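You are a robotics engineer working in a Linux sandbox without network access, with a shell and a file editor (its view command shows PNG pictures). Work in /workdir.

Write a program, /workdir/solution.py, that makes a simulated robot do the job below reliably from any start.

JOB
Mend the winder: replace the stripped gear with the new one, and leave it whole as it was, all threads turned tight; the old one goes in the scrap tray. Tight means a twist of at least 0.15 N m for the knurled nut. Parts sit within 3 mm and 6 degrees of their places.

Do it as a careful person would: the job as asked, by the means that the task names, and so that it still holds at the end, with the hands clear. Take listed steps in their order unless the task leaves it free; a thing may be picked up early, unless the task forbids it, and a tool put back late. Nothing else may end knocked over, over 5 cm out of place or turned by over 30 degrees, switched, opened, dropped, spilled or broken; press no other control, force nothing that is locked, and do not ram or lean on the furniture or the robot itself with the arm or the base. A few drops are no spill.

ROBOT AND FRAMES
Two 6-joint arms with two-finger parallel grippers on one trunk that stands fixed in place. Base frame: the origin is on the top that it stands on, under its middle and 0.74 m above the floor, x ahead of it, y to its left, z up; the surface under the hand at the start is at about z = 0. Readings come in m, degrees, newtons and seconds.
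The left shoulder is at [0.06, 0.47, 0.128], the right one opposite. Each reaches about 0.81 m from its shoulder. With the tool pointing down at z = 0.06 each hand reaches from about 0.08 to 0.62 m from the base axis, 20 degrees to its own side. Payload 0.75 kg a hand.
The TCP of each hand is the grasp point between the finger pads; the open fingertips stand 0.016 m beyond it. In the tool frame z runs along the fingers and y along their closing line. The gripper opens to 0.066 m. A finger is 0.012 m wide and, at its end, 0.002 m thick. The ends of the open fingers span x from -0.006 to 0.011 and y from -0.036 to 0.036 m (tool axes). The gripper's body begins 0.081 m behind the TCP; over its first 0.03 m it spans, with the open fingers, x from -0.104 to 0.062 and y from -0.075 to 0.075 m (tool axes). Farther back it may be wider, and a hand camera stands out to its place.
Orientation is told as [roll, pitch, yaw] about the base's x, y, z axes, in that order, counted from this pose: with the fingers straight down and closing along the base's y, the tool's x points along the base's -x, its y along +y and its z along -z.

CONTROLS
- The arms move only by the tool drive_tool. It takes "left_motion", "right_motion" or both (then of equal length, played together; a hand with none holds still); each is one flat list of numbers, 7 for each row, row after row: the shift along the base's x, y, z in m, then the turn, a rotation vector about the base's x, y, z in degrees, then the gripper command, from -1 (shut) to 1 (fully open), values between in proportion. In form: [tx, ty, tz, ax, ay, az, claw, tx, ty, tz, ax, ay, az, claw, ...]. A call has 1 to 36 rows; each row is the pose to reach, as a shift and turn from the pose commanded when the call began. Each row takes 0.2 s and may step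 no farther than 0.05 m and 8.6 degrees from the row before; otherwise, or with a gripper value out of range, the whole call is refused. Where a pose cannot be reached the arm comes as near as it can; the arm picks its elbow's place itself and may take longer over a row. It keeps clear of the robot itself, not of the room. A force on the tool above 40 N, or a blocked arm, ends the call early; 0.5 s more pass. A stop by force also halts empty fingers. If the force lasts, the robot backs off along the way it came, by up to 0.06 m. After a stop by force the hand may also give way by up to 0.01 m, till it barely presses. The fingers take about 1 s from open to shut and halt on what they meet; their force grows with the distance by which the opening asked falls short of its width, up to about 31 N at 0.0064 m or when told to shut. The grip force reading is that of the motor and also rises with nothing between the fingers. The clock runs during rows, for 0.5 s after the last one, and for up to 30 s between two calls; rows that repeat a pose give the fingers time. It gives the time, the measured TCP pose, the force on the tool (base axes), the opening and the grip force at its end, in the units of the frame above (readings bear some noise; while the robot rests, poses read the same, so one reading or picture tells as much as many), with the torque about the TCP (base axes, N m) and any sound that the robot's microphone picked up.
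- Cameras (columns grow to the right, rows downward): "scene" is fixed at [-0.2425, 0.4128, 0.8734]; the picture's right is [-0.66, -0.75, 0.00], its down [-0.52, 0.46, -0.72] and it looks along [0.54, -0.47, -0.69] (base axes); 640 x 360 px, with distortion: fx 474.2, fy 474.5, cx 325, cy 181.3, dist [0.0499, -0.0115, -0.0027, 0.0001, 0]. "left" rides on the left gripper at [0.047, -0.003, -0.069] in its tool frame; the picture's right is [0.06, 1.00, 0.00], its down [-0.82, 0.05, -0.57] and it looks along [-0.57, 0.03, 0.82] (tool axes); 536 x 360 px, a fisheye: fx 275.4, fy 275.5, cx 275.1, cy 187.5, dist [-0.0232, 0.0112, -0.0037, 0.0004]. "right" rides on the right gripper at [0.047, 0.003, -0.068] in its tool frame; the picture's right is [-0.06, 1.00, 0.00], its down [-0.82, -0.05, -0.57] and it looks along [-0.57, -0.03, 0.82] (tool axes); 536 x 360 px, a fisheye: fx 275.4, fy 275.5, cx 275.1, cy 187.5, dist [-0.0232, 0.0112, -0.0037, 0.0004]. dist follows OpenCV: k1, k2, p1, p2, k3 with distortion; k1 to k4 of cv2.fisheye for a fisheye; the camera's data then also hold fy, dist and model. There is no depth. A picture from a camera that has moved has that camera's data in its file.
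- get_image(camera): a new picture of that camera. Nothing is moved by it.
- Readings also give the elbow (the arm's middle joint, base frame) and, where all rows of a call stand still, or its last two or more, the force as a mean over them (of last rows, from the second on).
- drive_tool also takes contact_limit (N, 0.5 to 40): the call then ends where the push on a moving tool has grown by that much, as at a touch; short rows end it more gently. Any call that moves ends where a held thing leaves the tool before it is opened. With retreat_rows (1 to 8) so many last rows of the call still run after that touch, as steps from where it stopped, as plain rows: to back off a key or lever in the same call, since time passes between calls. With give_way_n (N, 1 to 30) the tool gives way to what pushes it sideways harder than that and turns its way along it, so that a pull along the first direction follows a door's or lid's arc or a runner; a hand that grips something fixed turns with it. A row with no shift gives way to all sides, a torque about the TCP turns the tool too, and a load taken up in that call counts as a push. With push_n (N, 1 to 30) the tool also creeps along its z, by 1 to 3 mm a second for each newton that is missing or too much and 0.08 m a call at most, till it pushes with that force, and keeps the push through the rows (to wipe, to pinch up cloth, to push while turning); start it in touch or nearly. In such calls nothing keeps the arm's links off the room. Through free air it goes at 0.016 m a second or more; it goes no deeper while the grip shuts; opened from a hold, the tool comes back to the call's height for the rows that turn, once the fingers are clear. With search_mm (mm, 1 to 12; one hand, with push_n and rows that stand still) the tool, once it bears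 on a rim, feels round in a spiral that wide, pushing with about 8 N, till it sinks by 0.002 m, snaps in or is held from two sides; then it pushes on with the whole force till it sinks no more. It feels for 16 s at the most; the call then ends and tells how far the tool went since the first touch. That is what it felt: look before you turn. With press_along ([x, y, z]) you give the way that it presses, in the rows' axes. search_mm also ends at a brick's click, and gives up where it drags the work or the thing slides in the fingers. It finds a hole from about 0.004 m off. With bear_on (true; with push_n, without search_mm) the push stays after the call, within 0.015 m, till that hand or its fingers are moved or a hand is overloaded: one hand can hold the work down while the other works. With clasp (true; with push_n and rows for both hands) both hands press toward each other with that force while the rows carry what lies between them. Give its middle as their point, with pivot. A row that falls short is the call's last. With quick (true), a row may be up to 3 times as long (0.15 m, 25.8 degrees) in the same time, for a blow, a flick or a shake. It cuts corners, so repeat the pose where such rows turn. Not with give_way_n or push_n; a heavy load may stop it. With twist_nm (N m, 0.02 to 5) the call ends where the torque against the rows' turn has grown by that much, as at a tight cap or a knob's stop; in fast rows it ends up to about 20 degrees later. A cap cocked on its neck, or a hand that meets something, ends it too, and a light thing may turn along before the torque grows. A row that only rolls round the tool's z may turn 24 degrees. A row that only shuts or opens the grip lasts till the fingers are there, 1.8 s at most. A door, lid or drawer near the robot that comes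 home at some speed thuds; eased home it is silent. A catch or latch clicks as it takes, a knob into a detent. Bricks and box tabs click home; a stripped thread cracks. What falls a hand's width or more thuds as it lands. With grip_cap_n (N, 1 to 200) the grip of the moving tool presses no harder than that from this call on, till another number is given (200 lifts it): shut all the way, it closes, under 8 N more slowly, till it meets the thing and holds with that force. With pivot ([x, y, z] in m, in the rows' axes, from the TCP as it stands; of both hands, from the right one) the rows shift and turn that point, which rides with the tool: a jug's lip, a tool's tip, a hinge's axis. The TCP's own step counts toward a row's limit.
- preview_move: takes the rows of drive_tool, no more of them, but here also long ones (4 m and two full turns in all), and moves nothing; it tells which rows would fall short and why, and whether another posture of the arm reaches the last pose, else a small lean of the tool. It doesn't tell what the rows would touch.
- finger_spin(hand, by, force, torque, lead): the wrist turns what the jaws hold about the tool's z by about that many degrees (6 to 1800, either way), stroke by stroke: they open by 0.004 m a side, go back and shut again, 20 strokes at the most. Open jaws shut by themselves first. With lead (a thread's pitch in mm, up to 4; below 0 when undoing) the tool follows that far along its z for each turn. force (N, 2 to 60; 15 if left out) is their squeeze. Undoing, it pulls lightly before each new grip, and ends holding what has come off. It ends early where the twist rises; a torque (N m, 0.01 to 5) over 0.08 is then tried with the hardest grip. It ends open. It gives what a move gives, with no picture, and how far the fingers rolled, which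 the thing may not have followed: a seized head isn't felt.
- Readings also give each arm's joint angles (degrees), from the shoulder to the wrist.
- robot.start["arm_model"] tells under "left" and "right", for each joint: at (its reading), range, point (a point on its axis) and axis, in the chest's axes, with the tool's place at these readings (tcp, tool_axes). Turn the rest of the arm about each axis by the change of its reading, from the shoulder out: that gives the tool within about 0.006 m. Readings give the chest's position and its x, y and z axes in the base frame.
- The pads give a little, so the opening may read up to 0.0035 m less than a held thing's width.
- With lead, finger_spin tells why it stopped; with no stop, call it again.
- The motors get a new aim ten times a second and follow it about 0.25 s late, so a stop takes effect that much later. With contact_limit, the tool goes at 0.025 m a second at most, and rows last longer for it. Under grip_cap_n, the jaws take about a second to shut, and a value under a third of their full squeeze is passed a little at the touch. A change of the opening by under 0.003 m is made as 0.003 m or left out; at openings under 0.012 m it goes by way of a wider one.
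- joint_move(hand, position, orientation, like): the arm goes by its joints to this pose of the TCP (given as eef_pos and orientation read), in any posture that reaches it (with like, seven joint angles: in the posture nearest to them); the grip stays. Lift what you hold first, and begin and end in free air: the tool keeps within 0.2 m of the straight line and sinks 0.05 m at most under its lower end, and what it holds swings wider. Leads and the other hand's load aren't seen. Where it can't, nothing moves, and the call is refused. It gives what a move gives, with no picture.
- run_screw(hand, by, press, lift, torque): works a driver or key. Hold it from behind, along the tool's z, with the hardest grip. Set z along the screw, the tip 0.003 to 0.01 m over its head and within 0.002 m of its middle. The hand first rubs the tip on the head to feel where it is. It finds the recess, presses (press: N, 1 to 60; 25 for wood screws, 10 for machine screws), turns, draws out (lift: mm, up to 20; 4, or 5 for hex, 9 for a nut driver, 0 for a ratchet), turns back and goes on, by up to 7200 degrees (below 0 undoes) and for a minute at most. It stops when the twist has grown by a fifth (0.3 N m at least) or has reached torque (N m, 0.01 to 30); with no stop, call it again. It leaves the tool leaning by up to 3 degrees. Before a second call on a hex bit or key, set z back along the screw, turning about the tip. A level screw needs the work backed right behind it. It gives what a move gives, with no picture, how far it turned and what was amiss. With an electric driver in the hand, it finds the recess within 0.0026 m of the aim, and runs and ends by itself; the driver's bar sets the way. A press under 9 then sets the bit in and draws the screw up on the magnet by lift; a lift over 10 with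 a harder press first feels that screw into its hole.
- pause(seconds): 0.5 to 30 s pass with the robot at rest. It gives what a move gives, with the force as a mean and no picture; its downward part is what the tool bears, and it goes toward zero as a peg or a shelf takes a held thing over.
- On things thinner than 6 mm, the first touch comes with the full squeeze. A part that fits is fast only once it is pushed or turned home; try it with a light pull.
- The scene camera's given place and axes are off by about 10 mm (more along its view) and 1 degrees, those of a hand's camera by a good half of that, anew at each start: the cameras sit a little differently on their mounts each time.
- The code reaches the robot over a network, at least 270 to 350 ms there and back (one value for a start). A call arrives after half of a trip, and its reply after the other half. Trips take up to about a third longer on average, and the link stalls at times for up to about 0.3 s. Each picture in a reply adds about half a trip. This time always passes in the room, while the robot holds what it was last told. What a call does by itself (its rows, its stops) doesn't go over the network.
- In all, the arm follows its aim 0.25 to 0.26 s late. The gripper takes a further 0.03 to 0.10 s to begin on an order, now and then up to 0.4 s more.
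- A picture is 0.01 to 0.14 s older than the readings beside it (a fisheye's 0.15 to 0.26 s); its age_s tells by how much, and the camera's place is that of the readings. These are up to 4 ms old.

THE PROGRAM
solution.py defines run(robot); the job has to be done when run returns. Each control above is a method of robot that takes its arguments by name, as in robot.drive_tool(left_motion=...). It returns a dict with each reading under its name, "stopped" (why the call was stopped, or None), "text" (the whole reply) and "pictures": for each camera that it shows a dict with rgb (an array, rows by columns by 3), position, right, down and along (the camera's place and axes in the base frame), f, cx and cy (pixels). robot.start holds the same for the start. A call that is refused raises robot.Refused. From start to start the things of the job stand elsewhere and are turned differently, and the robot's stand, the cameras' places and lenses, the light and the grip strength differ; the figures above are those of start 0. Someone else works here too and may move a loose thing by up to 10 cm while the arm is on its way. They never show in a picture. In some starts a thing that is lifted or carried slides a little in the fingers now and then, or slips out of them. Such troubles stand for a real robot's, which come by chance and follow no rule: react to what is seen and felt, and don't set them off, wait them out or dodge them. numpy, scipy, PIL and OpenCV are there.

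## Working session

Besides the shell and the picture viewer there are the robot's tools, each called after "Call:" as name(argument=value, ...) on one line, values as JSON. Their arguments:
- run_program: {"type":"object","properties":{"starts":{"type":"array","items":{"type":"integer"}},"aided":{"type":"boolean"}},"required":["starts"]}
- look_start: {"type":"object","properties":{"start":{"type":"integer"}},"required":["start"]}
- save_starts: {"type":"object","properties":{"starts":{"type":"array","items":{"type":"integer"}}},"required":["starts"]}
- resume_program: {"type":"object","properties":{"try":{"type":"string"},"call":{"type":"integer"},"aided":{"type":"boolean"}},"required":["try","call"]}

Start 0 reads:
clock: 0.0
left_eef_pos: [0.3957, 0.4696, 0.2593]
left_orientation: [0.1, 1.2, 0.1]
left_wrist_force: [0.2, -0.1, -0.1]
left_ft_torque: [0.01, 0.04, -0.02]
left_finger_gap: 0.066
left_grasp_force: 0.0
left_joint angles: [0.1, -3.5, 0.0, 88.1, -0.1, 96.6, 0.2]
left_elbow: [0.1011, 0.4699, 0.431]
right_eef_pos: [0.3053, -0.4291, 0.2674]
right_orientation: [-0.2, 0.9, -0.1]
right_wrist_force: [0.8, -0.1, 0.8]
right_ft_torque: [-0.04, -0.01, -0.05]
right_finger_gap: 0.066
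right_grasp_force: 0.1
right_joint angles: [9.5, -19.8, 0.0, 102.8, 0.0, 98.0, 9.6]
right_elbow: [0.015, -0.4781, 0.43]
chest position: [0.0001, -0.0002, 0.128]
chest axes: [[1.0, -0.0002, 0.0], [0.0002, 1.0, 0.0], [0.0, 0.0, 1.0]]
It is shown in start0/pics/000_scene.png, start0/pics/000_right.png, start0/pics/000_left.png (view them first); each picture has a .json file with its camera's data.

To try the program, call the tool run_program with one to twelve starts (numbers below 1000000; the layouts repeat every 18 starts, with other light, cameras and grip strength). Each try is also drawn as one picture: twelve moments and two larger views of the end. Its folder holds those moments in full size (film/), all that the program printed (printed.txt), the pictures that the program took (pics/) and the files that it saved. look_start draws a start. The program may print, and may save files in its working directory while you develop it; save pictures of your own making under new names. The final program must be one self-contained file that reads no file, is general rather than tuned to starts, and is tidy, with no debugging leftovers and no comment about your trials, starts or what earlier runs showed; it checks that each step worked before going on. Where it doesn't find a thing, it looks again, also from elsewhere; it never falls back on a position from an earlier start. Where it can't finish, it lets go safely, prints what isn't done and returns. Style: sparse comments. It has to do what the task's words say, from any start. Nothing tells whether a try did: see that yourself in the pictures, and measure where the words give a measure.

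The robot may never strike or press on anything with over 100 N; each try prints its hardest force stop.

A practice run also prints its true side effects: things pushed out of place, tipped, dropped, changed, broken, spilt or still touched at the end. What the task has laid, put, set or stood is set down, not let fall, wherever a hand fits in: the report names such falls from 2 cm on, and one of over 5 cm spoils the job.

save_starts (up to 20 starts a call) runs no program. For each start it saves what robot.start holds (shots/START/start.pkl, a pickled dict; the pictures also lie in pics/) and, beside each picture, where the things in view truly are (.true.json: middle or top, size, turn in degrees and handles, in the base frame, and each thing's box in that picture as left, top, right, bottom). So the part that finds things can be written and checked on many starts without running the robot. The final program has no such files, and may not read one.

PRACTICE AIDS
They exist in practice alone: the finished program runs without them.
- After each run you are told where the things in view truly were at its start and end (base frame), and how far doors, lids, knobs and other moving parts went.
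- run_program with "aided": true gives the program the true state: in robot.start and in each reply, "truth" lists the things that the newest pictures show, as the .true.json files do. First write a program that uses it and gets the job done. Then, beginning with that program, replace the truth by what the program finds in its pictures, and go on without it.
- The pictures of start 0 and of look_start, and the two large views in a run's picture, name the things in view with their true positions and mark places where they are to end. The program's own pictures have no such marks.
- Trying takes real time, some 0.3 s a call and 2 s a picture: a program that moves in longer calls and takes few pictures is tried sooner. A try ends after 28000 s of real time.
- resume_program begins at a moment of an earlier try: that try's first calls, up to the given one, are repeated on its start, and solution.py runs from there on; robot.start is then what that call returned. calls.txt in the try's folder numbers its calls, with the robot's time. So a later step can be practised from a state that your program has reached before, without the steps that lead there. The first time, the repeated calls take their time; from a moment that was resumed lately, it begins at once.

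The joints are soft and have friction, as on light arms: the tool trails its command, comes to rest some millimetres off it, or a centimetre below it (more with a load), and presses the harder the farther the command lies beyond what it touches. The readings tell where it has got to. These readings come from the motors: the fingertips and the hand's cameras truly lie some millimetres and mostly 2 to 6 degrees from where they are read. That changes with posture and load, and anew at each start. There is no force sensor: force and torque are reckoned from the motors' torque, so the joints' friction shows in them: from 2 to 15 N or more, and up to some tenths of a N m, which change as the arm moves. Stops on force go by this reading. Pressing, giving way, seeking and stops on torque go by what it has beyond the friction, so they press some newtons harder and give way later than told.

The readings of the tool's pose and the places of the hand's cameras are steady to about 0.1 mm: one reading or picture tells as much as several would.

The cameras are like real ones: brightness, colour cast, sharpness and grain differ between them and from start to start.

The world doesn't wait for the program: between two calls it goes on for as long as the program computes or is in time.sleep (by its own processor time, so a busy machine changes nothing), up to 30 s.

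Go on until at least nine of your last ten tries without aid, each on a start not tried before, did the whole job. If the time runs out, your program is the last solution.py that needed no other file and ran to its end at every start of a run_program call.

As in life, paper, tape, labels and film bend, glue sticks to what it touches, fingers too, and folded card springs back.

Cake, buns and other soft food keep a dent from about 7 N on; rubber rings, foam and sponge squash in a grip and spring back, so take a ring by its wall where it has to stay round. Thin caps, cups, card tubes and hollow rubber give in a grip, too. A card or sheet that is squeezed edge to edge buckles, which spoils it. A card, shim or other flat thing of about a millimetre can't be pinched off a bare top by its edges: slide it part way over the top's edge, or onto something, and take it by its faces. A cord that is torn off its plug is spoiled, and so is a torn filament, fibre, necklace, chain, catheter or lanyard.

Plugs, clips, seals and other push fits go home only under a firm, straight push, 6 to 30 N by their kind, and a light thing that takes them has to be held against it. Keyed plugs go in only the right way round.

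```bash
cd /workdir; ls -laR . | head -50; cat start0/pics/*.json; nproc; python3 -V
```

```text
.:
total 16
drwxr-xr-x  4 agent agent 4096 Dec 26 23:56 .
drwxr-xr-x 22 root  root  4096 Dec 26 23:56 ..
drwxr-xr-x  2 agent agent 4096 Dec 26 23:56 pics
drwxr-xr-x  3 agent agent 4096 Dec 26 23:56 start0

./pics:
total 8
drwxr-xr-x 2 agent agent 4096 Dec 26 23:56 .
drwxr-xr-x 4 agent agent 4096 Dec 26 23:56 ..

./start0:
total 12
drwxr-xr-x 3 agent agent 4096 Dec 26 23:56 .
drwxr-xr-x 4 agent agent 4096 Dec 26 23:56 ..
drwxr-xr-x 2 agent agent 4096 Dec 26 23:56 pics

./start0/pics:
total 852
drwxr-xr-x 2 agent agent   4096 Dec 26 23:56 .
drwxr-xr-x 3 agent agent   4096 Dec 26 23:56 ..
-rw-r--r-- 1 agent agent    275 Jan  1  1970 000_left.json
-rw-r--r-- 1 agent agent 244531 Jan  1  1970 000_left.png
-rw-r--r-- 1 agent agent    277 Jan  1  1970 000_right.json
-rw-r--r-- 1 agent agent 272956 Jan  1  1970 000_right.png
-rw-r--r-- 1 agent agent    279 Jan  1  1970 000_scene.json
-rw-r--r-- 1 agent agent 331709 Jan  1  1970 000_scene.png
{"position": [0.3497, 0.4659, 0.3282], "right": [-0.0617, 0.9981, 0.0024], "down": [0.8273, 0.0499, 0.5596], "along": [0.5584, 0.0365, -0.8288], "f": 275.4, "cx": 275.1, "cy": 187.5, "fy": 275.5, "dist": [-0.0232, 0.0112, -0.0037, 0.0004], "model": "fisheye", "age_s": 0.189}{"position": [0.2576, -0.4259, 0.3368], "right": [0.0618, 0.9981, -0.0042], "down": [0.8243, -0.0486, 0.564], "along": [0.5627, -0.0383, -0.8257], "f": 275.4, "cx": 275.1, "cy": 187.5, "fy": 275.5, "dist": [-0.0232, 0.0112, -0.0037, 0.0004], "model": "fisheye", "age_s": 0.208}{"position": [-0.2425, 0.4128, 0.8734], "right": [-0.6577, -0.7533, 0.0], "down": [-0.5219, 0.4556, -0.7211], "along": [0.5432, -0.4743, -0.6928], "f": 474.2, "cx": 325.0, "cy": 181.3, "fy": 474.5, "dist":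 [0.0499, -0.0115, -0.0027, 0.0001, 0], "model": "radial", "age_s": 0.038}2
Python 3.13.15
```

View /workdir/start0/pics/000_scene.png

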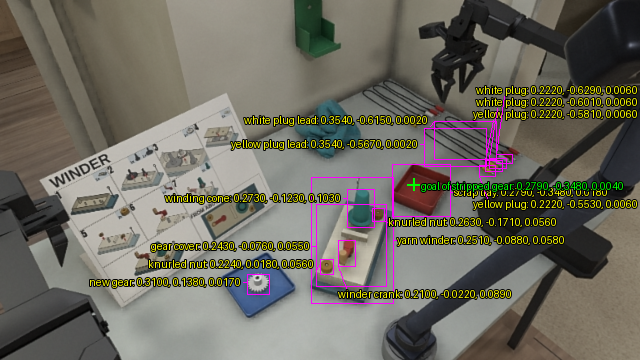

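View /workdir/start0/pics/000_right.png

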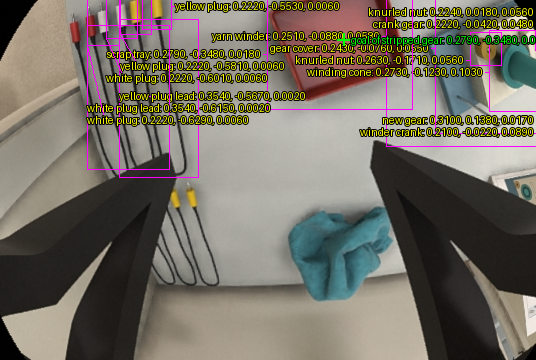

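View /workdir/start0/pics/000_left.png

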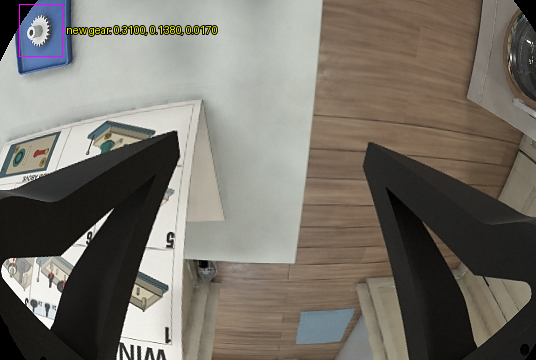

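Call:
save_starts(starts=[0,1,2,3,4,5,6,7,8,9,10,11,12,13,14,15,16,17])

```text
shots/0: start.pkl, pics/000_scene.true.json, pics/000_right.true.json, pics/000_left.true.json
shots/1: start.pkl, pics/000_scene.true.json, pics/000_right.true.json, pics/000_left.true.json
shots/2: start.pkl, pics/000_scene.true.json, pics/000_right.true.json, pics/000_left.true.json
shots/3: start.pkl, pics/000_scene.true.json, pics/000_right.true.json, pics/000_left.true.json
shots/4: start.pkl, pics/000_scene.true.json, pics/000_right.true.json, pics/000_left.true.json
shots/5: start.pkl, pics/000_scene.true.json, pics/000_right.true.json, pics/000_left.true.json
shots/6: start.pkl, pics/000_scene.true.json, pics/000_right.true.json, pics/000_left.true.json
shots/7: start.pkl, pics/000_scene.true.json, pics/000_right.true.json, pics/000_left.true.json
shots/8: start.pkl, pics/000_scene.true.json, pics/000_right.true.json, pics/000_left.true.json
shots/9: start.pkl, pics/000_scene.true.json, pics/000_right.true.json, pics/000_left.true.json
shots/10: start.pkl, pics/000_scene.true.json, pics/000_right.true.json, pics/000_left.true.json
shots/11: start.pkl, pics/000_scene.true.json, pics/000_right.true.json, pics/000_left.true.json
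shots/12: start.pkl, pics/000_scene.true.json, pics/000_right.true.json, pics/000_left.true.json
shots/13: start.pkl, pics/000_scene.true.json, pics/000_right.true.json, pics/000_left.true.json
shots/14: start.pkl, pics/000_scene.true.json, pics/000_right.true.json, pics/000_left.true.json
shots/15: start.pkl, pics/000_scene.true.json, pics/000_right.true.json, pics/000_left.true.json
shots/16: start.pkl, pics/000_scene.true.json, pics/000_right.true.json, pics/000_left.true.json
shots/17: start.pkl, pics/000_scene.true.json, pics/000_right.true.json, pics/000_left.true.json
```

Call:
look_start(start=1)

```text
clock: 0.0
left_eef_pos: [0.2854, 0.0443, 0.2639]
left_orientation: [1.2, 0.7, -0.3]
left_wrist_force: [-0.2, 0.4, 0.0]
left_ft_torque: [-0.02, -0.01, 0.01]
left_finger_gap: 0.0659
left_grasp_force: 0.1
left_joint angles: [62.1, 31.5, 0.0, 36.8, 0.1, 113.1, 61.8]
left_elbow: [0.157, 0.2868, 0.353]
right_eef_pos: [0.3297, -0.2576, 0.2664]
right_orientation: [-0.8, 0.8, 0.4]
right_wrist_force: [0.1, -0.5, -0.9]
right_ft_torque: [-0.03, -0.02, 0.02]
right_finger_gap: 0.0659
right_grasp_force: 0.1
right_joint angles: [38.3, -1.9, 0.0, 85.0, 0.0, 98.1, 37.8]
right_elbow: [0.0991, -0.4391, 0.43]
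chest position: [0.0, -0.0, 0.1279]
chest axes: [[1.0, 0.0, 0.0], [0.0, 1.0, 0.0], [0.0, 0.0, 1.0]]
pictures: runs/002_start1/pics/000_scene.png, runs/002_start1/pics/000_right.png, runs/002_start1/pics/000_left.png
```

```bash
cd /workdir; ls -R shots/0; cat shots/0/pics/000_scene.true.json; echo; python3 -c "
import pickle
d=pickle.load(open('shots/0/start.pkl','rb'))
for k,v in d.items():
    if k=='pictures':
        for c,p in v.items(): print(c,{a:(b if a!='rgb' else b.shape) for a,b in p.items()})
    else: print(k,repr(v))
"
```

```text
shots/0:
pics
start.pkl

shots/0/pics:
000_left.json
000_left.png
000_left.true.json
000_right.json
000_right.png
000_right.true.json
000_scene.json
000_scene.png
000_scene.true.json
{"time_s": 0.0, "things": [{"name": "yarn winder", "centre": [0.251, -0.088, 0.058], "size": [0.27, 0.12, 0.117], "yaw": -58.0, "tilt": 0, "foot_top_z": [0.0, 0.117], "box": [311, 177, 393, 303]}, {"name": "crank gear", "centre": [0.222, -0.042, 0.048], "size": [0.075, 0.075, 0.06], "yaw": -58.0, "tilt": 0, "foot_top_z": [0.018, 0.078]}, {"name": "new gear", "centre": [0.31, 0.138, 0.017], "size": [0.047, 0.047, 0.025], "yaw": -93.0, "tilt": 0, "foot_top_z": [0.004, 0.029], "box": [247, 274, 269, 294]}, {"name": "gear cover", "centre": [0.243, -0.076, 0.055], "size": [0.21, 0.103, 0.022], "yaw": -58.0, "tilt": 0, "foot_top_z": [0.044, 0.066], "box": [316, 204, 386, 286]}, {"name": "knurled nut", "centre": [0.224, 0.018, 0.056], "size": [0.026, 0.026, 0.014], "yaw": -58.0, "tilt": 0, "foot_top_z": [0.049, 0.063], "box": [320, 259, 333, 274]}, {"name": "knurled nut", "centre": [0.263, -0.171, 0.056], "size": [0.026, 0.026, 0.014], "yaw": -58.0, "tilt": 0, "foot_top_z": [0.049, 0.063], "box": [372, 208, 384, 221]}, {"name": "winder crank", "centre": [0.21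, -0.022, 0.089], "size": [0.069, 0.024, 0.051], "yaw": -58.0, "tilt": 0, "foot_top_z": [0.064, 0.115], "box": [338, 240, 355, 266]}, {"name": "winding cone", "centre": [0.273, -0.123, 0.103], "size": [0.06, 0.06, 0.094], "yaw": -58.0, "tilt": 0, "foot_top_z": [0.056, 0.15], "box": [347, 189, 374, 227]}, {"name": "scrap tray inside", "top": [0.279, -0.348, 0.004], "size": [0.122, 0.102], "yaw": -71.0}, {"name": "scrap tray", "centre": [0.279, -0.348, 0.018], "size": [0.13, 0.11, 0.035], "yaw": -71.0, "tilt": 0, "foot_top_z": [0.0, 0.035], "box": [392, 164, 450, 216]}, {"name": "yellow plug", "centre": [0.222, -0.553, 0.006], "size": [0.012, 0.012, 0.052], "yaw": -130.0, "tilt": 90, "foot_top_z": [0.0, 0.012], "box": [479, 165, 495, 176]}, {"name": "yellow plug lead", "centre": [0.354, -0.567, 0.002], "corners": [[0.451, -0.58, 0.002], [0.45, -0.555, 0.002], [0.246, -0.553, 0.006], [0.246, -0.581, 0.006]], "top_z": 0.006, "box": [424, 128, 486, 166]}, {"name": "yellow plug", "centre": [0.222, -0.581, 0.006], "size": [0.012, 0.012, 0.052], "yaw": 109.0, "tilt": 90, "foot_top_z": [0.0, 0.012], "box": [485, 160, 502, 171]}, {"name": "white plug", "centre": [0.222, -0.601, 0.006], "size": [0.012, 0.012, 0.052], "yaw": 129.0, "tilt": 90, "foot_top_z": [0.0, 0.012], "box": [489, 158, 506, 168]}, {"name": "white plug lead", "centre": [0.354, -0.615, 0.002], "corners": [[0.451, -0.628, 0.002], [0.45, -0.603, 0.002], [0.246, -0.601, 0.006], [0.246, -0.629, 0.006]], "top_z": 0.006, "box": [434, 121, 496, 159]}, {"name": "white plug", "centre": [0.222, -0.629, 0.006], "size": [0.012, 0.012, 0.052], "yaw": 104.0, "tilt": 90, "foot_top_z": [0.0, 0.012], "box": [496, 154, 512, 163]}]}
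stopped None
text 'clock: 0.0\nleft_eef_pos: [0.3957, 0.4696, 0.2593]\nleft_orientation: [0.1, 1.2, 0.1]\nleft_wrist_force: [0.2, -0.1, -0.1]\nleft_ft_torque: [0.01, 0.04, -0.02]\nleft_finger_gap: 0.066\nleft_grasp_force: 0.0\nleft_joint angles: [0.1, -3.5, 0.0, 88.1, -0.1, 96.6, 0.2]\nleft_elbow: [0.1011, 0.4699, 0.431]\nright_eef_pos: [0.3053, -0.4291, 0.2674]\nright_orientation: [-0.2, 0.9, -0.1]\nright_wrist_force: [0.8, -0.1, 0.8]\nright_ft_torque: [-0.04, -0.01, -0.05]\nright_finger_gap: 0.066\nright_grasp_force: 0.1\nright_joint angles: [9.5, -19.8, 0.0, 102.8, 0.0, 98.0, 9.6]\nright_elbow: [0.015, -0.4781, 0.43]\nchest position: [0.0001, -0.0002, 0.128]\nchest axes: [[1.0, -0.0002, 0.0], [0.0002, 1.0, 0.0], [0.0, 0.0, 1.0]]'
clock 0.0
left_eef_pos [0.3957, 0.4696, 0.2593]
left_orientation [0.1, 1.2, 0.1]
left_wrist_force [0.2, -0.1, -0.1]
left_ft_torque [0.01, 0.04, -0.02]
left_finger_gap 0.066
left_grasp_force 0.0
left_joint angles [0.1, -3.5, 0.0, 88.1, -0.1, 96.6, 0.2]
left_elbow [0.1011, 0.4699, 0.431]
right_eef_pos [0.3053, -0.4291, 0.2674]
right_orientation [-0.2, 0.9, -0.1]
right_wrist_force [0.8, -0.1, 0.8]
right_ft_torque [-0.04, -0.01, -0.05]
right_finger_gap 0.066
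right_grasp_force 0.1
right_joint angles [9.5, -19.8, 0.0, 102.8, 0.0, 98.0, 9.6]
right_elbow [0.015, -0.4781, 0.43]
chest position [0.0001, -0.0002, 0.128]
chest axes [[1.0, -0.0002, 0.0], [0.0002, 1.0, 0.0], [0.0, 0.0, 1.0]]
scene {'position': array([-0.2425,  0.4128,  0.8734]), 'right': array([-0.6577, -0.7533,  0.    ]), 'down': array([-0.5219,  0.4556, -0.7211]), 'along': array([ 0.5432, -0.4743, -0.6928]), 'f': 474.2, 'cx': 325.0, 'cy': 181.3, 'fy': 474.5, 'dist': array([ 0.0499, -0.0115, -0.0027,  0.0001,  0.    ]), 'model': 'radial', 'age_s': 0.038, 'rgb': (360, 640, 3)}
right {'position': array([ 0.2576, -0.4259,  0.3368]), 'right': array([ 0.0618,  0.9981, -0.0042]), 'down': array([ 0.8243, -0.0486,  0.564 ]), 'along': array([ 0.5627, -0.0383, -0.8257]), 'f': 275.4, 'cx': 275.1, 'cy': 187.5, 'fy': 275.5, 'dist': array([-0.0232,  0.0112, -0.0037,  0.0004]), 'model': 'fisheye', 'age_s': 0.208, 'rgb': (360, 536, 3)}
left {'position': array([0.3497, 0.4659, 0.3282]), 'right': array([-0.0617,  0.9981,  0.0024]), 'down': array([0.8273, 0.0499, 0.5596]), 'along': array([ 0.5584,  0.0365, -0.8288]), 'f': 275.4, 'cx': 275.1, 'cy': 187.5, 'fy': 275.5, 'dist': array([-0.0232,  0.0112, -0.0037,  0.0004]), 'model': 'fisheye', 'age_s': 0.189, 'rgb': (360, 536, 3)}
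arm_model {'left': {'at': [0.1, -3.48, 0.0, 88.1, -0.07, 96.64, 0.2], 'range': [[-175.0, 175.0], [-104.0, 70.0], [0.0, 0.0], [2.0, 178.0], [-175.0, 175.0], [-105.0, 126.0], [-175.0, 175.0]], 'point': [[0.06, 0.47, -0.048], [0.06, 0.47, 0.0], [0.06, 0.47, 0.0], [0.1012, 0.4699, 0.3031], [0.3004, 0.4696, 0.3218], [0.3999, 0.4694, 0.3312], [0.3976, 0.4695, 0.2265]], 'axis': [[0.0, 0.0, -1.0], [0.0018, 1.0, 0.0], [0.0, 0.0, 0.0], [0.0018, 1.0, 0.0], [-0.9956, 0.0018, -0.0937], [0.0017, 1.0, 0.0012], [0.022, -0.0013, 0.9998]], 'slides': [False, False, False, False, False, False, False], 'tcp': [0.3956, 0.4696, 0.1315], 'tool_axes': [[-0.9998, -0.0026, 0.0212], [-0.0026, 1.0, 0.0013], [-0.0212, 0.0013, -0.9998]]}, 'right': {'at': [9.54, -19.82, 0.0, 102.79, -0.04, 98.0, 9.56], 'range': [[-175.0, 175.0], [-104.0, 70.0], [0.0, 0.0], [2.0, 178.0], [-175.0, 175.0], [-105.0, 126.0], [-175.0, 175.0]], 'point': [[0.06, -0.47, -0.048], [0.06, -0.47, 0.0], [0.06, -0.47, 0.0], [0.0149, -0.4776, 0.3025], [0.2107, -0.4447, 0.3269], [0.3085, -0.4282, 0.3392], [0.3068, -0.4286, 0.2344]], 'axis': [[0.0, 0.0, 1.0], [-0.1658, 0.9862, 0.0], [0.0, 0.0, 0.0], [-0.1658, 0.9862, 0.0], [0.9787, 0.1645, 0.1224], [-0.1657, 0.9862, -0.0008], [-0.0166, -0.0036, -0.9999]], 'slides': [False, False, False, False, False, False, False], 'tcp': [0.3053, -0.4289, 0.1395], 'tool_axes': [[-0.9999, 0.0012, 0.0158], [0.0011, 1.0, -0.0036], [-0.0158, -0.0036, -0.9999]]}}
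```

View /workdir/runs/002_start1/pics/000_scene.png

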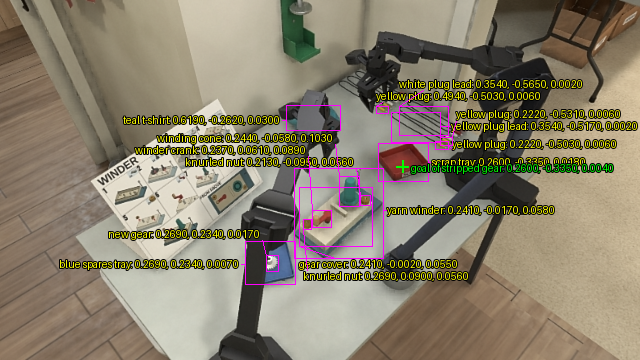

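View /workdir/runs/002_start1/pics/000_left.png

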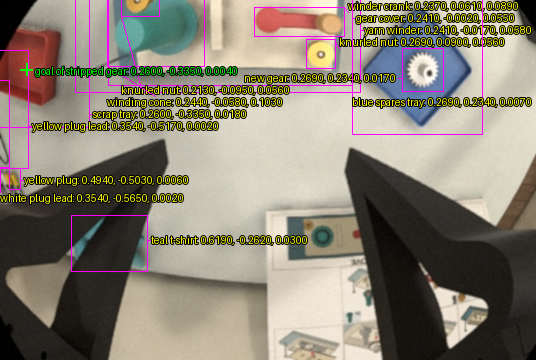

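```bash
cd /workdir; mkdir -p tmp; cat > tmp/ls.py <<'E'
import pickle,json,numpy as np,cv2
ims=[]
for s in range(18):
    d=pickle.load(open(f'shots/{s}/start.pkl','rb'))
    im=d['pictures']['scene']['rgb'].copy()
    cv2.putText(im,str(s),(5,25),0,1,(255,255,0),2)
    ims.append(im)
    T={}
    for c in ['scene','left','right']:
        for t in json.load(open(f'shots/{s}/pics/000_{c}.true.json'))['things']:
            if 'centre' in t: T[(t['name'],tuple(t['centre']))]=t
    print('---',s,d['left_eef_pos'],d['right_eef_pos'],d['pictures']['scene']['position'])
    for k,t in sorted(T.items()):
        if 'plug' in k[0]: continue
        print('  ',t['name'],t['centre'],t['size'],t['yaw'],t['foot_top_z'])
for k in range(3):
    M=np.vstack([np.hstack(ims[k*6+2*i:k*6+2*i+2]) for i in range(3)])
    cv2.imwrite(f'tmp/m{k}.png',M[...,::-1])
E
python3 tmp/ls.py
```

```text
--- 0 [0.3957, 0.4696, 0.2593] [0.3053, -0.4291, 0.2674] [-0.2425  0.4128  0.8734]
   crank gear [0.222, -0.042, 0.048] [0.075, 0.075, 0.06] -58.0 [0.018, 0.078]
   gear cover [0.243, -0.076, 0.055] [0.21, 0.103, 0.022] -58.0 [0.044, 0.066]
   knurled nut [0.224, 0.018, 0.056] [0.026, 0.026, 0.014] -58.0 [0.049, 0.063]
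   knurled nut [0.263, -0.171, 0.056] [0.026, 0.026, 0.014] -58.0 [0.049, 0.063]
   new gear [0.31, 0.138, 0.017] [0.047, 0.047, 0.025] -93.0 [0.004, 0.029]
   scrap tray [0.279, -0.348, 0.018] [0.13, 0.11, 0.035] -71.0 [0.0, 0.035]
   winder crank [0.21, -0.022, 0.089] [0.069, 0.024, 0.051] -58.0 [0.064, 0.115]
   winding cone [0.273, -0.123, 0.103] [0.06, 0.06, 0.094] -58.0 [0.056, 0.15]
   yarn winder [0.251, -0.088, 0.058] [0.27, 0.12, 0.117] -58.0 [0.0, 0.117]
--- 1 [0.2854, 0.0443, 0.2639] [0.3297, -0.2576, 0.2664] [-0.3448  0.6204  1.1341]
   blue spares tray [0.269, 0.234, 0.007] [0.12, 0.12, 0.014] -120.0 [0.0, 0.014]
   gear cover [0.241, -0.002, 0.055] [0.21, 0.103, 0.022] -87.0 [0.044, 0.066]
   knurled nut [0.213, -0.095, 0.056] [0.026, 0.026, 0.014] -87.0 [0.049, 0.063]
   knurled nut [0.269, 0.09, 0.056] [0.026, 0.026, 0.014] -87.0 [0.049, 0.063]
   new gear [0.269, 0.234, 0.017] [0.047, 0.047, 0.025] -120.0 [0.004, 0.029]
   scrap tray [0.26, -0.335, 0.018] [0.13, 0.11, 0.035] -109.0 [0.0, 0.035]Traceback (most recent call last):
  File "/workdir/tmp/ls.py", line 15, in <module>
    print('  ',t['name'],t['centre'],t['size'],t['yaw'],t['foot_top_z'])
                                     ~^^^^^^^^
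KeyError: 'size'
```

View /workdir/tmp/m0.png

```text
The path /workdir/tmp/m0.png does not exist. Please provide a valid path.
```

```bash
cd /workdir; sed -i "s/print('  ',t\['name'\].*/print('  ',t['name'],t['centre'],t.get('size'),t.get('yaw'),t.get('foot_top_z'))/" tmp/ls.py; python3 tmp/ls.py
```

```text
--- 0 [0.3957, 0.4696, 0.2593] [0.3053, -0.4291, 0.2674] [-0.2425  0.4128  0.8734]
   crank gear [0.222, -0.042, 0.048] [0.075, 0.075, 0.06] -58.0 [0.018, 0.078]
   gear cover [0.243, -0.076, 0.055] [0.21, 0.103, 0.022] -58.0 [0.044, 0.066]
   knurled nut [0.224, 0.018, 0.056] [0.026, 0.026, 0.014] -58.0 [0.049, 0.063]
   knurled nut [0.263, -0.171, 0.056] [0.026, 0.026, 0.014] -58.0 [0.049, 0.063]
   new gear [0.31, 0.138, 0.017] [0.047, 0.047, 0.025] -93.0 [0.004, 0.029]
   scrap tray [0.279, -0.348, 0.018] [0.13, 0.11, 0.035] -71.0 [0.0, 0.035]
   winder crank [0.21, -0.022, 0.089] [0.069, 0.024, 0.051] -58.0 [0.064, 0.115]
   winding cone [0.273, -0.123, 0.103] [0.06, 0.06, 0.094] -58.0 [0.056, 0.15]
   yarn winder [0.251, -0.088, 0.058] [0.27, 0.12, 0.117] -58.0 [0.0, 0.117]
--- 1 [0.2854, 0.0443, 0.2639] [0.3297, -0.2576, 0.2664] [-0.3448  0.6204  1.1341]
   blue spares tray [0.269, 0.234, 0.007] [0.12, 0.12, 0.014] -120.0 [0.0, 0.014]
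   gear cover [0.241, -0.002, 0.055] [0.21, 0.103, 0.022] -87.0 [0.044, 0.066]
   knurled nut [0.213, -0.095, 0.056] [0.026, 0.026, 0.014] -87.0 [0.049, 0.063]
   knurled nut [0.269, 0.09, 0.056] [0.026, 0.026, 0.014] -87.0 [0.049, 0.063]
   new gear [0.269, 0.234, 0.017] [0.047, 0.047, 0.025] -120.0 [0.004, 0.029]
   scrap tray [0.26, -0.335, 0.018] [0.13, 0.11, 0.035] -109.0 [0.0, 0.035]
   teal t-shirt [0.619, -0.262, 0.03] None None None
   winder crank [0.237, 0.061, 0.089] [0.069, 0.024, 0.051] -87.0 [0.064, 0.115]
   winding cone [0.244, -0.058, 0.103] [0.06, 0.06, 0.094] -87.0 [0.056, 0.15]
   yarn winder [0.241, -0.017, 0.058] [0.27, 0.12, 0.117] -87.0 [0.0, 0.117]
--- 2 [0.3968, 0.4705, 0.3033] [0.3315, -0.341, 0.3096] [-0.2614  0.6696  1.1492]
   crank gear [0.223, -0.028, 0.048] [0.075, 0.075, 0.06] -61.0 [0.018, 0.078]
   gear cover [0.243, -0.063, 0.055] [0.21, 0.103, 0.022] -61.0 [0.044, 0.066]
   knurled nut [0.228, 0.031, 0.056] [0.026, 0.026, 0.014] -61.0 [0.049, 0.063]
   knurled nut [0.259, -0.16, 0.056] [0.026, 0.026, 0.014] -61.0 [0.049, 0.063]
   new gear [0.269, 0.159, 0.017] [0.047, 0.047, 0.025] -89.0 [0.004, 0.029]
   scrap tray [0.277, -0.337, 0.018] [0.13, 0.11, 0.035] -102.0 [0.0, 0.035]
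   teal t-shirt [0.619, -0.313, 0.03] None None None
   winder crank [0.213, -0.009, 0.089] [0.069, 0.024, 0.051] -61.0 [0.064, 0.115]
   winding cone [0.27, -0.112, 0.103] [0.06, 0.06, 0.094] -61.0 [0.056, 0.15]
   yarn winder [0.25, -0.076, 0.058] [0.27, 0.12, 0.117] -61.0 [0.0, 0.117]
--- 3 [0.3002, 0.4689, 0.3239] [0.3003, -0.2919, 0.3449] [-0.1903  0.5543  0.7909]
   blue spares tray [0.315, 0.205, 0.007] [0.12, 0.12, 0.014] -113.0 [0.0, 0.014]
   crank gear [0.309, -0.054, 0.048] [0.075, 0.075, 0.06] -64.0 [0.018, 0.078]
   gear cover [0.327, -0.09, 0.055] [0.21, 0.103, 0.022] -64.0 [0.044, 0.066]
   knurled nut [0.318, 0.005, 0.056] [0.026, 0.026, 0.014] -64.0 [0.049, 0.063]
   knurled nut [0.337, -0.188, 0.056] [0.026, 0.026, 0.014] -64.0 [0.049, 0.063]
   new gear [0.315, 0.205, 0.017] [0.047, 0.047, 0.025] -113.0 [0.004, 0.029]
   scrap tray [0.268, -0.376, 0.018] [0.13, 0.11, 0.035] -78.0 [0.0, 0.035]
   teal t-shirt [0.619, -0.312, 0.03] None None None
   winder crank [0.3, -0.034, 0.089] [0.069, 0.024, 0.051] -64.0 [0.064, 0.115]
   winder leaflet [0.6, 0.275, 0.133] [0.42, 0.193, 0.265] -86.0 [0.0, 0.265]
   winding cone [0.351, -0.141, 0.103] [0.06, 0.06, 0.094] -64.0 [0.056, 0.15]
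   yarn winder [0.333, -0.104, 0.058] [0.27, 0.12, 0.117] -64.0 [0.0, 0.117]
--- 4 [0.3, 0.4694, 0.3067] [0.3462, -0.4611, 0.3125] [-0.1619  0.601   0.836 ]
   crank gear [0.281, -0.063, 0.048] [0.075, 0.075, 0.06] -121.0 [0.018, 0.078]
   gear cover [0.26, -0.098, 0.055] [0.21, 0.103, 0.022] -121.0 [0.044, 0.066]
   knurled nut [0.185, -0.16, 0.056] [0.026, 0.026, 0.014] -121.0 [0.049, 0.063]
   knurled nut [0.334, -0.037, 0.056] [0.026, 0.026, 0.014] -121.0 [0.049, 0.063]
   new gear [0.268, 0.206, 0.017] [0.047, 0.047, 0.025] -65.0 [0.004, 0.029]
   scrap tray [0.291, -0.38, 0.018] [0.13, 0.11, 0.035] -128.0 [0.0, 0.035]
   winder crank [0.292, -0.044, 0.089] [0.069, 0.024, 0.051] -121.0 [0.064, 0.115]
   winding cone [0.232, -0.146, 0.103] [0.06, 0.06, 0.094] -121.0 [0.056, 0.15]
   yarn winder [0.253, -0.11, 0.058] [0.27, 0.12, 0.117] -121.0 [0.0, 0.117]
--- 5 [0.3957, 0.4688, 0.2601] [0.3253, -0.3629, 0.2671] [-0.0637  0.6419  0.8561]
   crank gear [0.226, -0.04, 0.048] [0.075, 0.075, 0.06] -125.0 [0.018, 0.078]
   gear cover [0.203, -0.073, 0.055] [0.21, 0.103, 0.022] -125.0 [0.044, 0.066]
   knurled nut [0.123, -0.129, 0.056] [0.026, 0.026, 0.014] -125.0 [0.049, 0.063]
   knurled nut [0.282, -0.018, 0.056] [0.026, 0.026, 0.014] -125.0 [0.049, 0.063]
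   new gear [0.31, 0.157, 0.017] [0.047, 0.047, 0.025] -119.0 [0.004, 0.029]
   scrap tray [0.276, -0.349, 0.018] [0.13, 0.11, 0.035] -73.0 [0.0, 0.035]
   winder crank [0.239, -0.022, 0.089] [0.069, 0.024, 0.051] -125.0 [0.064, 0.115]
   winding cone [0.17, -0.119, 0.103] [0.06, 0.06, 0.094] -125.0 [0.056, 0.15]
   yarn winder [0.194, -0.085, 0.058] [0.27, 0.12, 0.117] -125.0 [0.0, 0.117]
--- 6 [0.3956, 0.4712, 0.2598] [0.3739, -0.4695, 0.2674] [0.0523 0.5647 0.8865]
   gear cover [0.31, -0.075, 0.055] [0.21, 0.103, 0.022] -90.0 [0.044, 0.066]
   knurled nut [0.277, -0.167, 0.056] [0.026, 0.026, 0.014] -90.0 [0.049, 0.063]
   knurled nut [0.344, 0.015, 0.056] [0.026, 0.026, 0.014] -90.0 [0.049, 0.063]
   new gear [0.264, 0.181, 0.017] [0.047, 0.047, 0.025] -66.0 [0.004, 0.029]
   scrap tray [0.28, -0.382, 0.018] [0.13, 0.11, 0.035] -89.0 [0.0, 0.035]
   winder crank [0.311, -0.013, 0.089] [0.069, 0.024, 0.051] -90.0 [0.064, 0.115]
   winding cone [0.31, -0.131, 0.103] [0.06, 0.06, 0.094] -90.0 [0.056, 0.15]
   yarn winder [0.31, -0.09, 0.058] [0.27, 0.12, 0.117] -90.0 [0.0, 0.117]
--- 7 [0.3003, 0.4687, 0.3241] [0.285, -0.3068, 0.3585] [-0.3712  0.6404  1.1049]
   blue spares tray [0.282, 0.178, 0.007] [0.12, 0.12, 0.014] -94.0 [0.0, 0.014]
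   crank gear [0.372, -0.043, 0.048] [0.075, 0.075, 0.06] -112.0 [0.018, 0.078]
   gear cover [0.357, -0.08, 0.055] [0.21, 0.103, 0.022] -112.0 [0.044, 0.066]
   knurled nut [0.291, -0.152, 0.056] [0.026, 0.026, 0.014] -112.0 [0.049, 0.063]
   knurled nut [0.422, -0.009, 0.056] [0.026, 0.026, 0.014] -112.0 [0.049, 0.063]
   new gear [0.282, 0.178, 0.017] [0.047, 0.047, 0.025] -94.0 [0.004, 0.029]
   scrap tray [0.285, -0.334, 0.018] [0.13, 0.11, 0.035] -75.0 [0.0, 0.035]
   winder crank [0.381, -0.022, 0.089] [0.069, 0.024, 0.051] -112.0 [0.064, 0.115]
   winder leaflet [0.564, 0.285, 0.133] [0.42, 0.193, 0.265] -86.0 [0.0, 0.265]
   winding cone [0.336, -0.131, 0.103] [0.06, 0.06, 0.094] -112.0 [0.056, 0.15]
   yarn winder [0.351, -0.094, 0.058] [0.27, 0.12, 0.117] -112.0 [0.0, 0.117]
--- 8 [0.3001, 0.4712, 0.3117] [0.2787, -0.3127, 0.3172] [-0.0846  0.5576  0.8928]
   gear cover [0.156, -0.061, 0.055] [0.21, 0.103, 0.022] -76.0 [0.044, 0.066]
   knurled nut [0.146, -0.158, 0.056] [0.026, 0.026, 0.014] -76.0 [0.049, 0.063]
   knurled nut [0.167, 0.035, 0.056] [0.026, 0.026, 0.014] -76.0 [0.049, 0.063]
   new gear [0.243, 0.162, 0.017] [0.047, 0.047, 0.025] -102.0 [0.004, 0.029]
   scrap tray [0.243, -0.338, 0.018] [0.13, 0.11, 0.035] -95.0 [0.0, 0.035]
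   teal t-shirt [0.569, -0.313, 0.03] None None None
   winder crank [0.141, 0.0, 0.089] [0.069, 0.024, 0.051] -76.0 [0.064, 0.115]
   winder leaflet [0.536, 0.202, 0.133] [0.42, 0.193, 0.265] -80.0 [0.0, 0.265]
   winding cone [0.169, -0.115, 0.103] [0.06, 0.06, 0.094] -76.0 [0.056, 0.15]
   yarn winder [0.16, -0.075, 0.058] [0.27, 0.12, 0.117] -76.0 [0.0, 0.117]
--- 9 [0.2851, 0.0407, 0.2644] [0.2974, -0.1919, 0.3] [-0.1272  0.6548  0.7328]
   blue spares tray [0.293, 0.239, 0.007] [0.12, 0.12, 0.014] -102.0 [0.0, 0.014]
   crank gear [0.163, 0.062, 0.048] [0.075, 0.075, 0.06] -87.0 [0.018, 0.078]
   gear cover [0.165, 0.022, 0.055] [0.21, 0.103, 0.022] -87.0 [0.044, 0.066]
   knurled nut [0.137, -0.072, 0.056] [0.026, 0.026, 0.014] -87.0 [0.049, 0.063]
   knurled nut [0.193, 0.114, 0.056] [0.026, 0.026, 0.014] -87.0 [0.049, 0.063]
   new gear [0.293, 0.239, 0.017] [0.047, 0.047, 0.025] -102.0 [0.004, 0.029]
   scrap tray [0.282, -0.25, 0.018] [0.13, 0.11, 0.035] -112.0 [0.0, 0.035]
   teal t-shirt [0.619, -0.213, 0.03] None None None
   winder crank [0.162, 0.084, 0.089] [0.069, 0.024, 0.051] -87.0 [0.064, 0.115]
   winder leaflet [0.566, 0.288, 0.133] [0.42, 0.193, 0.265] -75.0 [0.0, 0.265]
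   winding cone [0.168, -0.034, 0.103] [0.06, 0.06, 0.094] -87.0 [0.056, 0.15]
   yarn winder [0.166, 0.007, 0.058] [0.27, 0.12, 0.117] -87.0 [0.0, 0.117]
--- 10 [0.3961, 0.4704, 0.2615] [0.3013, -0.447, 0.2678] [-0.0181  0.6259  0.8673]
   crank gear [0.232, -0.01, 0.048] [0.075, 0.075, 0.06] -100.0 [0.018, 0.078]
   gear cover [0.225, -0.05, 0.055] [0.21, 0.103, 0.022] -100.0 [0.044, 0.066]
   knurled nut [0.177, -0.135, 0.056] [0.026, 0.026, 0.014] -100.0 [0.049, 0.063]
   knurled nut [0.273, 0.033, 0.056] [0.026, 0.026, 0.014] -100.0 [0.049, 0.063]
   new gear [0.284, 0.201, 0.017] [0.047, 0.047, 0.025] -78.0 [0.004, 0.029]
   scrap tray [0.288, -0.386, 0.018] [0.13, 0.11, 0.035] -117.0 [0.0, 0.035]
   winder crank [0.236, 0.012, 0.089] [0.069, 0.024, 0.051] -100.0 [0.064, 0.115]
   winding cone [0.216, -0.105, 0.103] [0.06, 0.06, 0.094] -100.0 [0.056, 0.15]
   yarn winder [0.223, -0.065, 0.058] [0.27, 0.12, 0.117] -100.0 [0.0, 0.117]
--- 11 [0.3958, 0.4687, 0.2599] [0.3393, -0.2958, 0.2668] [-0.2207  0.5853  0.7466]
   blue spares tray [0.266, 0.226, 0.007] [0.12, 0.12, 0.014] -99.0 [0.0, 0.014]
   crank gear [0.293, -0.013, 0.048] [0.075, 0.075, 0.06] -95.0 [0.018, 0.078]
   gear cover [0.29, -0.053, 0.055] [0.21, 0.103, 0.022] -95.0 [0.044, 0.066]
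   knurled nut [0.249, -0.142, 0.056] [0.026, 0.026, 0.014] -95.0 [0.049, 0.063]
   knurled nut [0.33, 0.034, 0.056] [0.026, 0.026, 0.014] -95.0 [0.049, 0.063]
   new gear [0.266, 0.226, 0.017] [0.047, 0.047, 0.025] -99.0 [0.004, 0.029]
   scrap tray [0.278, -0.308, 0.018] [0.13, 0.11, 0.035] -95.0 [0.0, 0.035]
   teal t-shirt [0.619, -0.263, 0.03] None None None
   winder crank [0.295, 0.01, 0.089] [0.069, 0.024, 0.051] -95.0 [0.064, 0.115]
   winding cone [0.285, -0.108, 0.103] [0.06, 0.06, 0.094] -95.0 [0.056, 0.15]
   yarn winder [0.288, -0.068, 0.058] [0.27, 0.12, 0.117] -95.0 [0.0, 0.117]
--- 12 [0.3957, 0.4715, 0.2587] [0.4019, -0.4379, 0.2663] [-0.0371  0.5341  0.9   ]
   crank gear [0.358, -0.056, 0.048] [0.075, 0.075, 0.06] -148.0 [0.018, 0.078]
   gear cover [0.324, -0.077, 0.055] [0.21, 0.103, 0.022] -148.0 [0.044, 0.066]
   knurled nut [0.229, -0.097, 0.056] [0.026, 0.026, 0.014] -148.0 [0.049, 0.063]
   knurled nut [0.418, -0.057, 0.056] [0.026, 0.026, 0.014] -148.0 [0.049, 0.063]
   new gear [0.271, 0.175, 0.017] [0.047, 0.047, 0.025] -91.0 [0.004, 0.029]
   scrap tray [0.268, -0.301, 0.018] [0.13, 0.11, 0.035] -95.0 [0.0, 0.035]
   winder crank [0.377, -0.044, 0.089] [0.069, 0.024, 0.051] -148.0 [0.064, 0.115]
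   winding cone [0.277, -0.106, 0.103] [0.06, 0.06, 0.094] -148.0 [0.056, 0.15]
   yarn winder [0.311, -0.085, 0.058] [0.27, 0.12, 0.117] -148.0 [0.0, 0.117]
--- 13 [0.3, 0.4693, 0.3144] [0.2675, -0.3859, 0.3186] [-0.2905  0.3848  0.9171]
   crank gear [0.147, -0.023, 0.048] [0.075, 0.075, 0.06] -96.0 [0.018, 0.078]
   gear cover [0.143, -0.063, 0.055] [0.21, 0.103, 0.022] -96.0 [0.044, 0.066]
   knurled nut [0.1, -0.151, 0.056] [0.026, 0.026, 0.014] -96.0 [0.049, 0.063]
   knurled nut [0.184, 0.024, 0.056] [0.026, 0.026, 0.014] -96.0 [0.049, 0.063]
   new gear [0.296, 0.159, 0.017] [0.047, 0.047, 0.025] -68.0 [0.004, 0.029]
   scrap tray [0.273, -0.341, 0.018] [0.13, 0.11, 0.035] -90.0 [0.0, 0.035]
   winder crank [0.149, 0.0, 0.089] [0.069, 0.024, 0.051] -96.0 [0.064, 0.115]
   winding cone [0.137, -0.118, 0.103] [0.06, 0.06, 0.094] -96.0 [0.056, 0.15]
   yarn winder [0.141, -0.078, 0.058] [0.27, 0.12, 0.117] -96.0 [0.0, 0.117]
--- 14 [0.3005, 0.4693, 0.3243] [0.267, -0.3231, 0.3586] [-0.1092  0.4228  0.9368]
   crank gear [0.322, -0.039, 0.048] [0.075, 0.075, 0.06] -99.0 [0.018, 0.078]
   gear cover [0.316, -0.079, 0.055] [0.21, 0.103, 0.022] -99.0 [0.044, 0.066]
   knurled nut [0.269, -0.164, 0.056] [0.026, 0.026, 0.014] -99.0 [0.049, 0.063]
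   knurled nut [0.363, 0.005, 0.056] [0.026, 0.026, 0.014] -99.0 [0.049, 0.063]
   new gear [0.308, 0.147, 0.017] [0.047, 0.047, 0.025] -101.0 [0.004, 0.029]
   scrap tray [0.257, -0.342, 0.018] [0.13, 0.11, 0.035] -80.0 [0.0, 0.035]
   winder crank [0.326, -0.017, 0.089] [0.069, 0.024, 0.051] -99.0 [0.064, 0.115]
   winding cone [0.307, -0.134, 0.103] [0.06, 0.06, 0.094] -99.0 [0.056, 0.15]
   yarn winder [0.314, -0.094, 0.058] [0.27, 0.12, 0.117] -99.0 [0.0, 0.117]
--- 15 [0.396, 0.4706, 0.2618] [0.3607, -0.4441, 0.2672] [0.0831 0.618  0.9133]
   gear cover [0.272, -0.067, 0.055] [0.21, 0.103, 0.022] -138.0 [0.044, 0.066]
   knurled nut [0.182, -0.104, 0.056] [0.026, 0.026, 0.014] -138.0 [0.049, 0.063]
   knurled nut [0.361, -0.031, 0.056] [0.026, 0.026, 0.014] -138.0 [0.049, 0.063]
   new gear [0.305, 0.186, 0.017] [0.047, 0.047, 0.025] -67.0 [0.004, 0.029]
   scrap tray [0.273, -0.34, 0.018] [0.13, 0.11, 0.035] -94.0 [0.0, 0.035]
   winder crank [0.319, -0.025, 0.089] [0.069, 0.024, 0.051] -138.0 [0.064, 0.115]
   winder leaflet [0.561, 0.268, 0.133] [0.42, 0.193, 0.265] -101.0 [0.0, 0.265]
   winding cone [0.231, -0.105, 0.103] [0.06, 0.06, 0.094] -138.0 [0.056, 0.15]
   yarn winder [0.261, -0.077, 0.058] [0.27, 0.12, 0.117] -138.0 [0.0, 0.117]
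--- 16 [0.3966, 0.4714, 0.2913] [0.3717, -0.4602, 0.2978] [-0.3249  0.7354  1.1605]
   gear cover [0.205, -0.026, 0.055] [0.21, 0.103, 0.022] -119.0 [0.044, 0.066]
   knurled nut [0.132, -0.09, 0.056] [0.026, 0.026, 0.014] -119.0 [0.049, 0.063]
   knurled nut [0.278, 0.037, 0.056] [0.026, 0.026, 0.014] -119.0 [0.049, 0.063]
   new gear [0.314, 0.205, 0.017] [0.047, 0.047, 0.025] -92.0 [0.004, 0.029]
   scrap tray [0.261, -0.333, 0.018] [0.13, 0.11, 0.035] -93.0 [0.0, 0.035]
   winder crank [0.235, 0.029, 0.089] [0.069, 0.024, 0.051] -119.0 [0.064, 0.115]
   winding cone [0.178, -0.075, 0.103] [0.06, 0.06, 0.094] -119.0 [0.056, 0.15]
   yarn winder [0.198, -0.039, 0.058] [0.27, 0.12, 0.117] -119.0 [0.0, 0.117]
--- 17 [0.28, 0.0696, 0.2645] [0.3072, -0.174, 0.266] [-0.623   0.9684  1.129 ]
   blue spares tray [0.26, 0.25, 0.007] [0.12, 0.12, 0.014] -88.0 [0.0, 0.014]
   crank gear [0.28, 0.003, 0.048] [0.075, 0.075, 0.06] -32.0 [0.018, 0.078]
   gear cover [0.314, -0.018, 0.055] [0.21, 0.103, 0.022] -32.0 [0.044, 0.066]
   knurled nut [0.255, 0.058, 0.056] [0.026, 0.026, 0.014] -32.0 [0.049, 0.063]
   knurled nut [0.375, -0.094, 0.056] [0.026, 0.026, 0.014] -32.0 [0.049, 0.063]
   new gear [0.26, 0.25, 0.017] [0.047, 0.047, 0.025] -88.0 [0.004, 0.029]
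   scrap tray [0.286, -0.246, 0.018] [0.13, 0.11, 0.035] -100.0 [0.0, 0.035]
   teal t-shirt [0.619, -0.213, 0.03] None None None
   winder crank [0.261, 0.015, 0.089] [0.069, 0.024, 0.051] -32.0 [0.064, 0.115]
   winder leaflet [0.606, 0.221, 0.133] [0.42, 0.193, 0.265] -86.0 [0.0, 0.265]
   winding cone [0.362, -0.047, 0.103] [0.06, 0.06, 0.094] -32.0 [0.056, 0.15]
   yarn winder [0.327, -0.026, 0.058] [0.27, 0.12, 0.117] -32.0 [0.0, 0.117]
```

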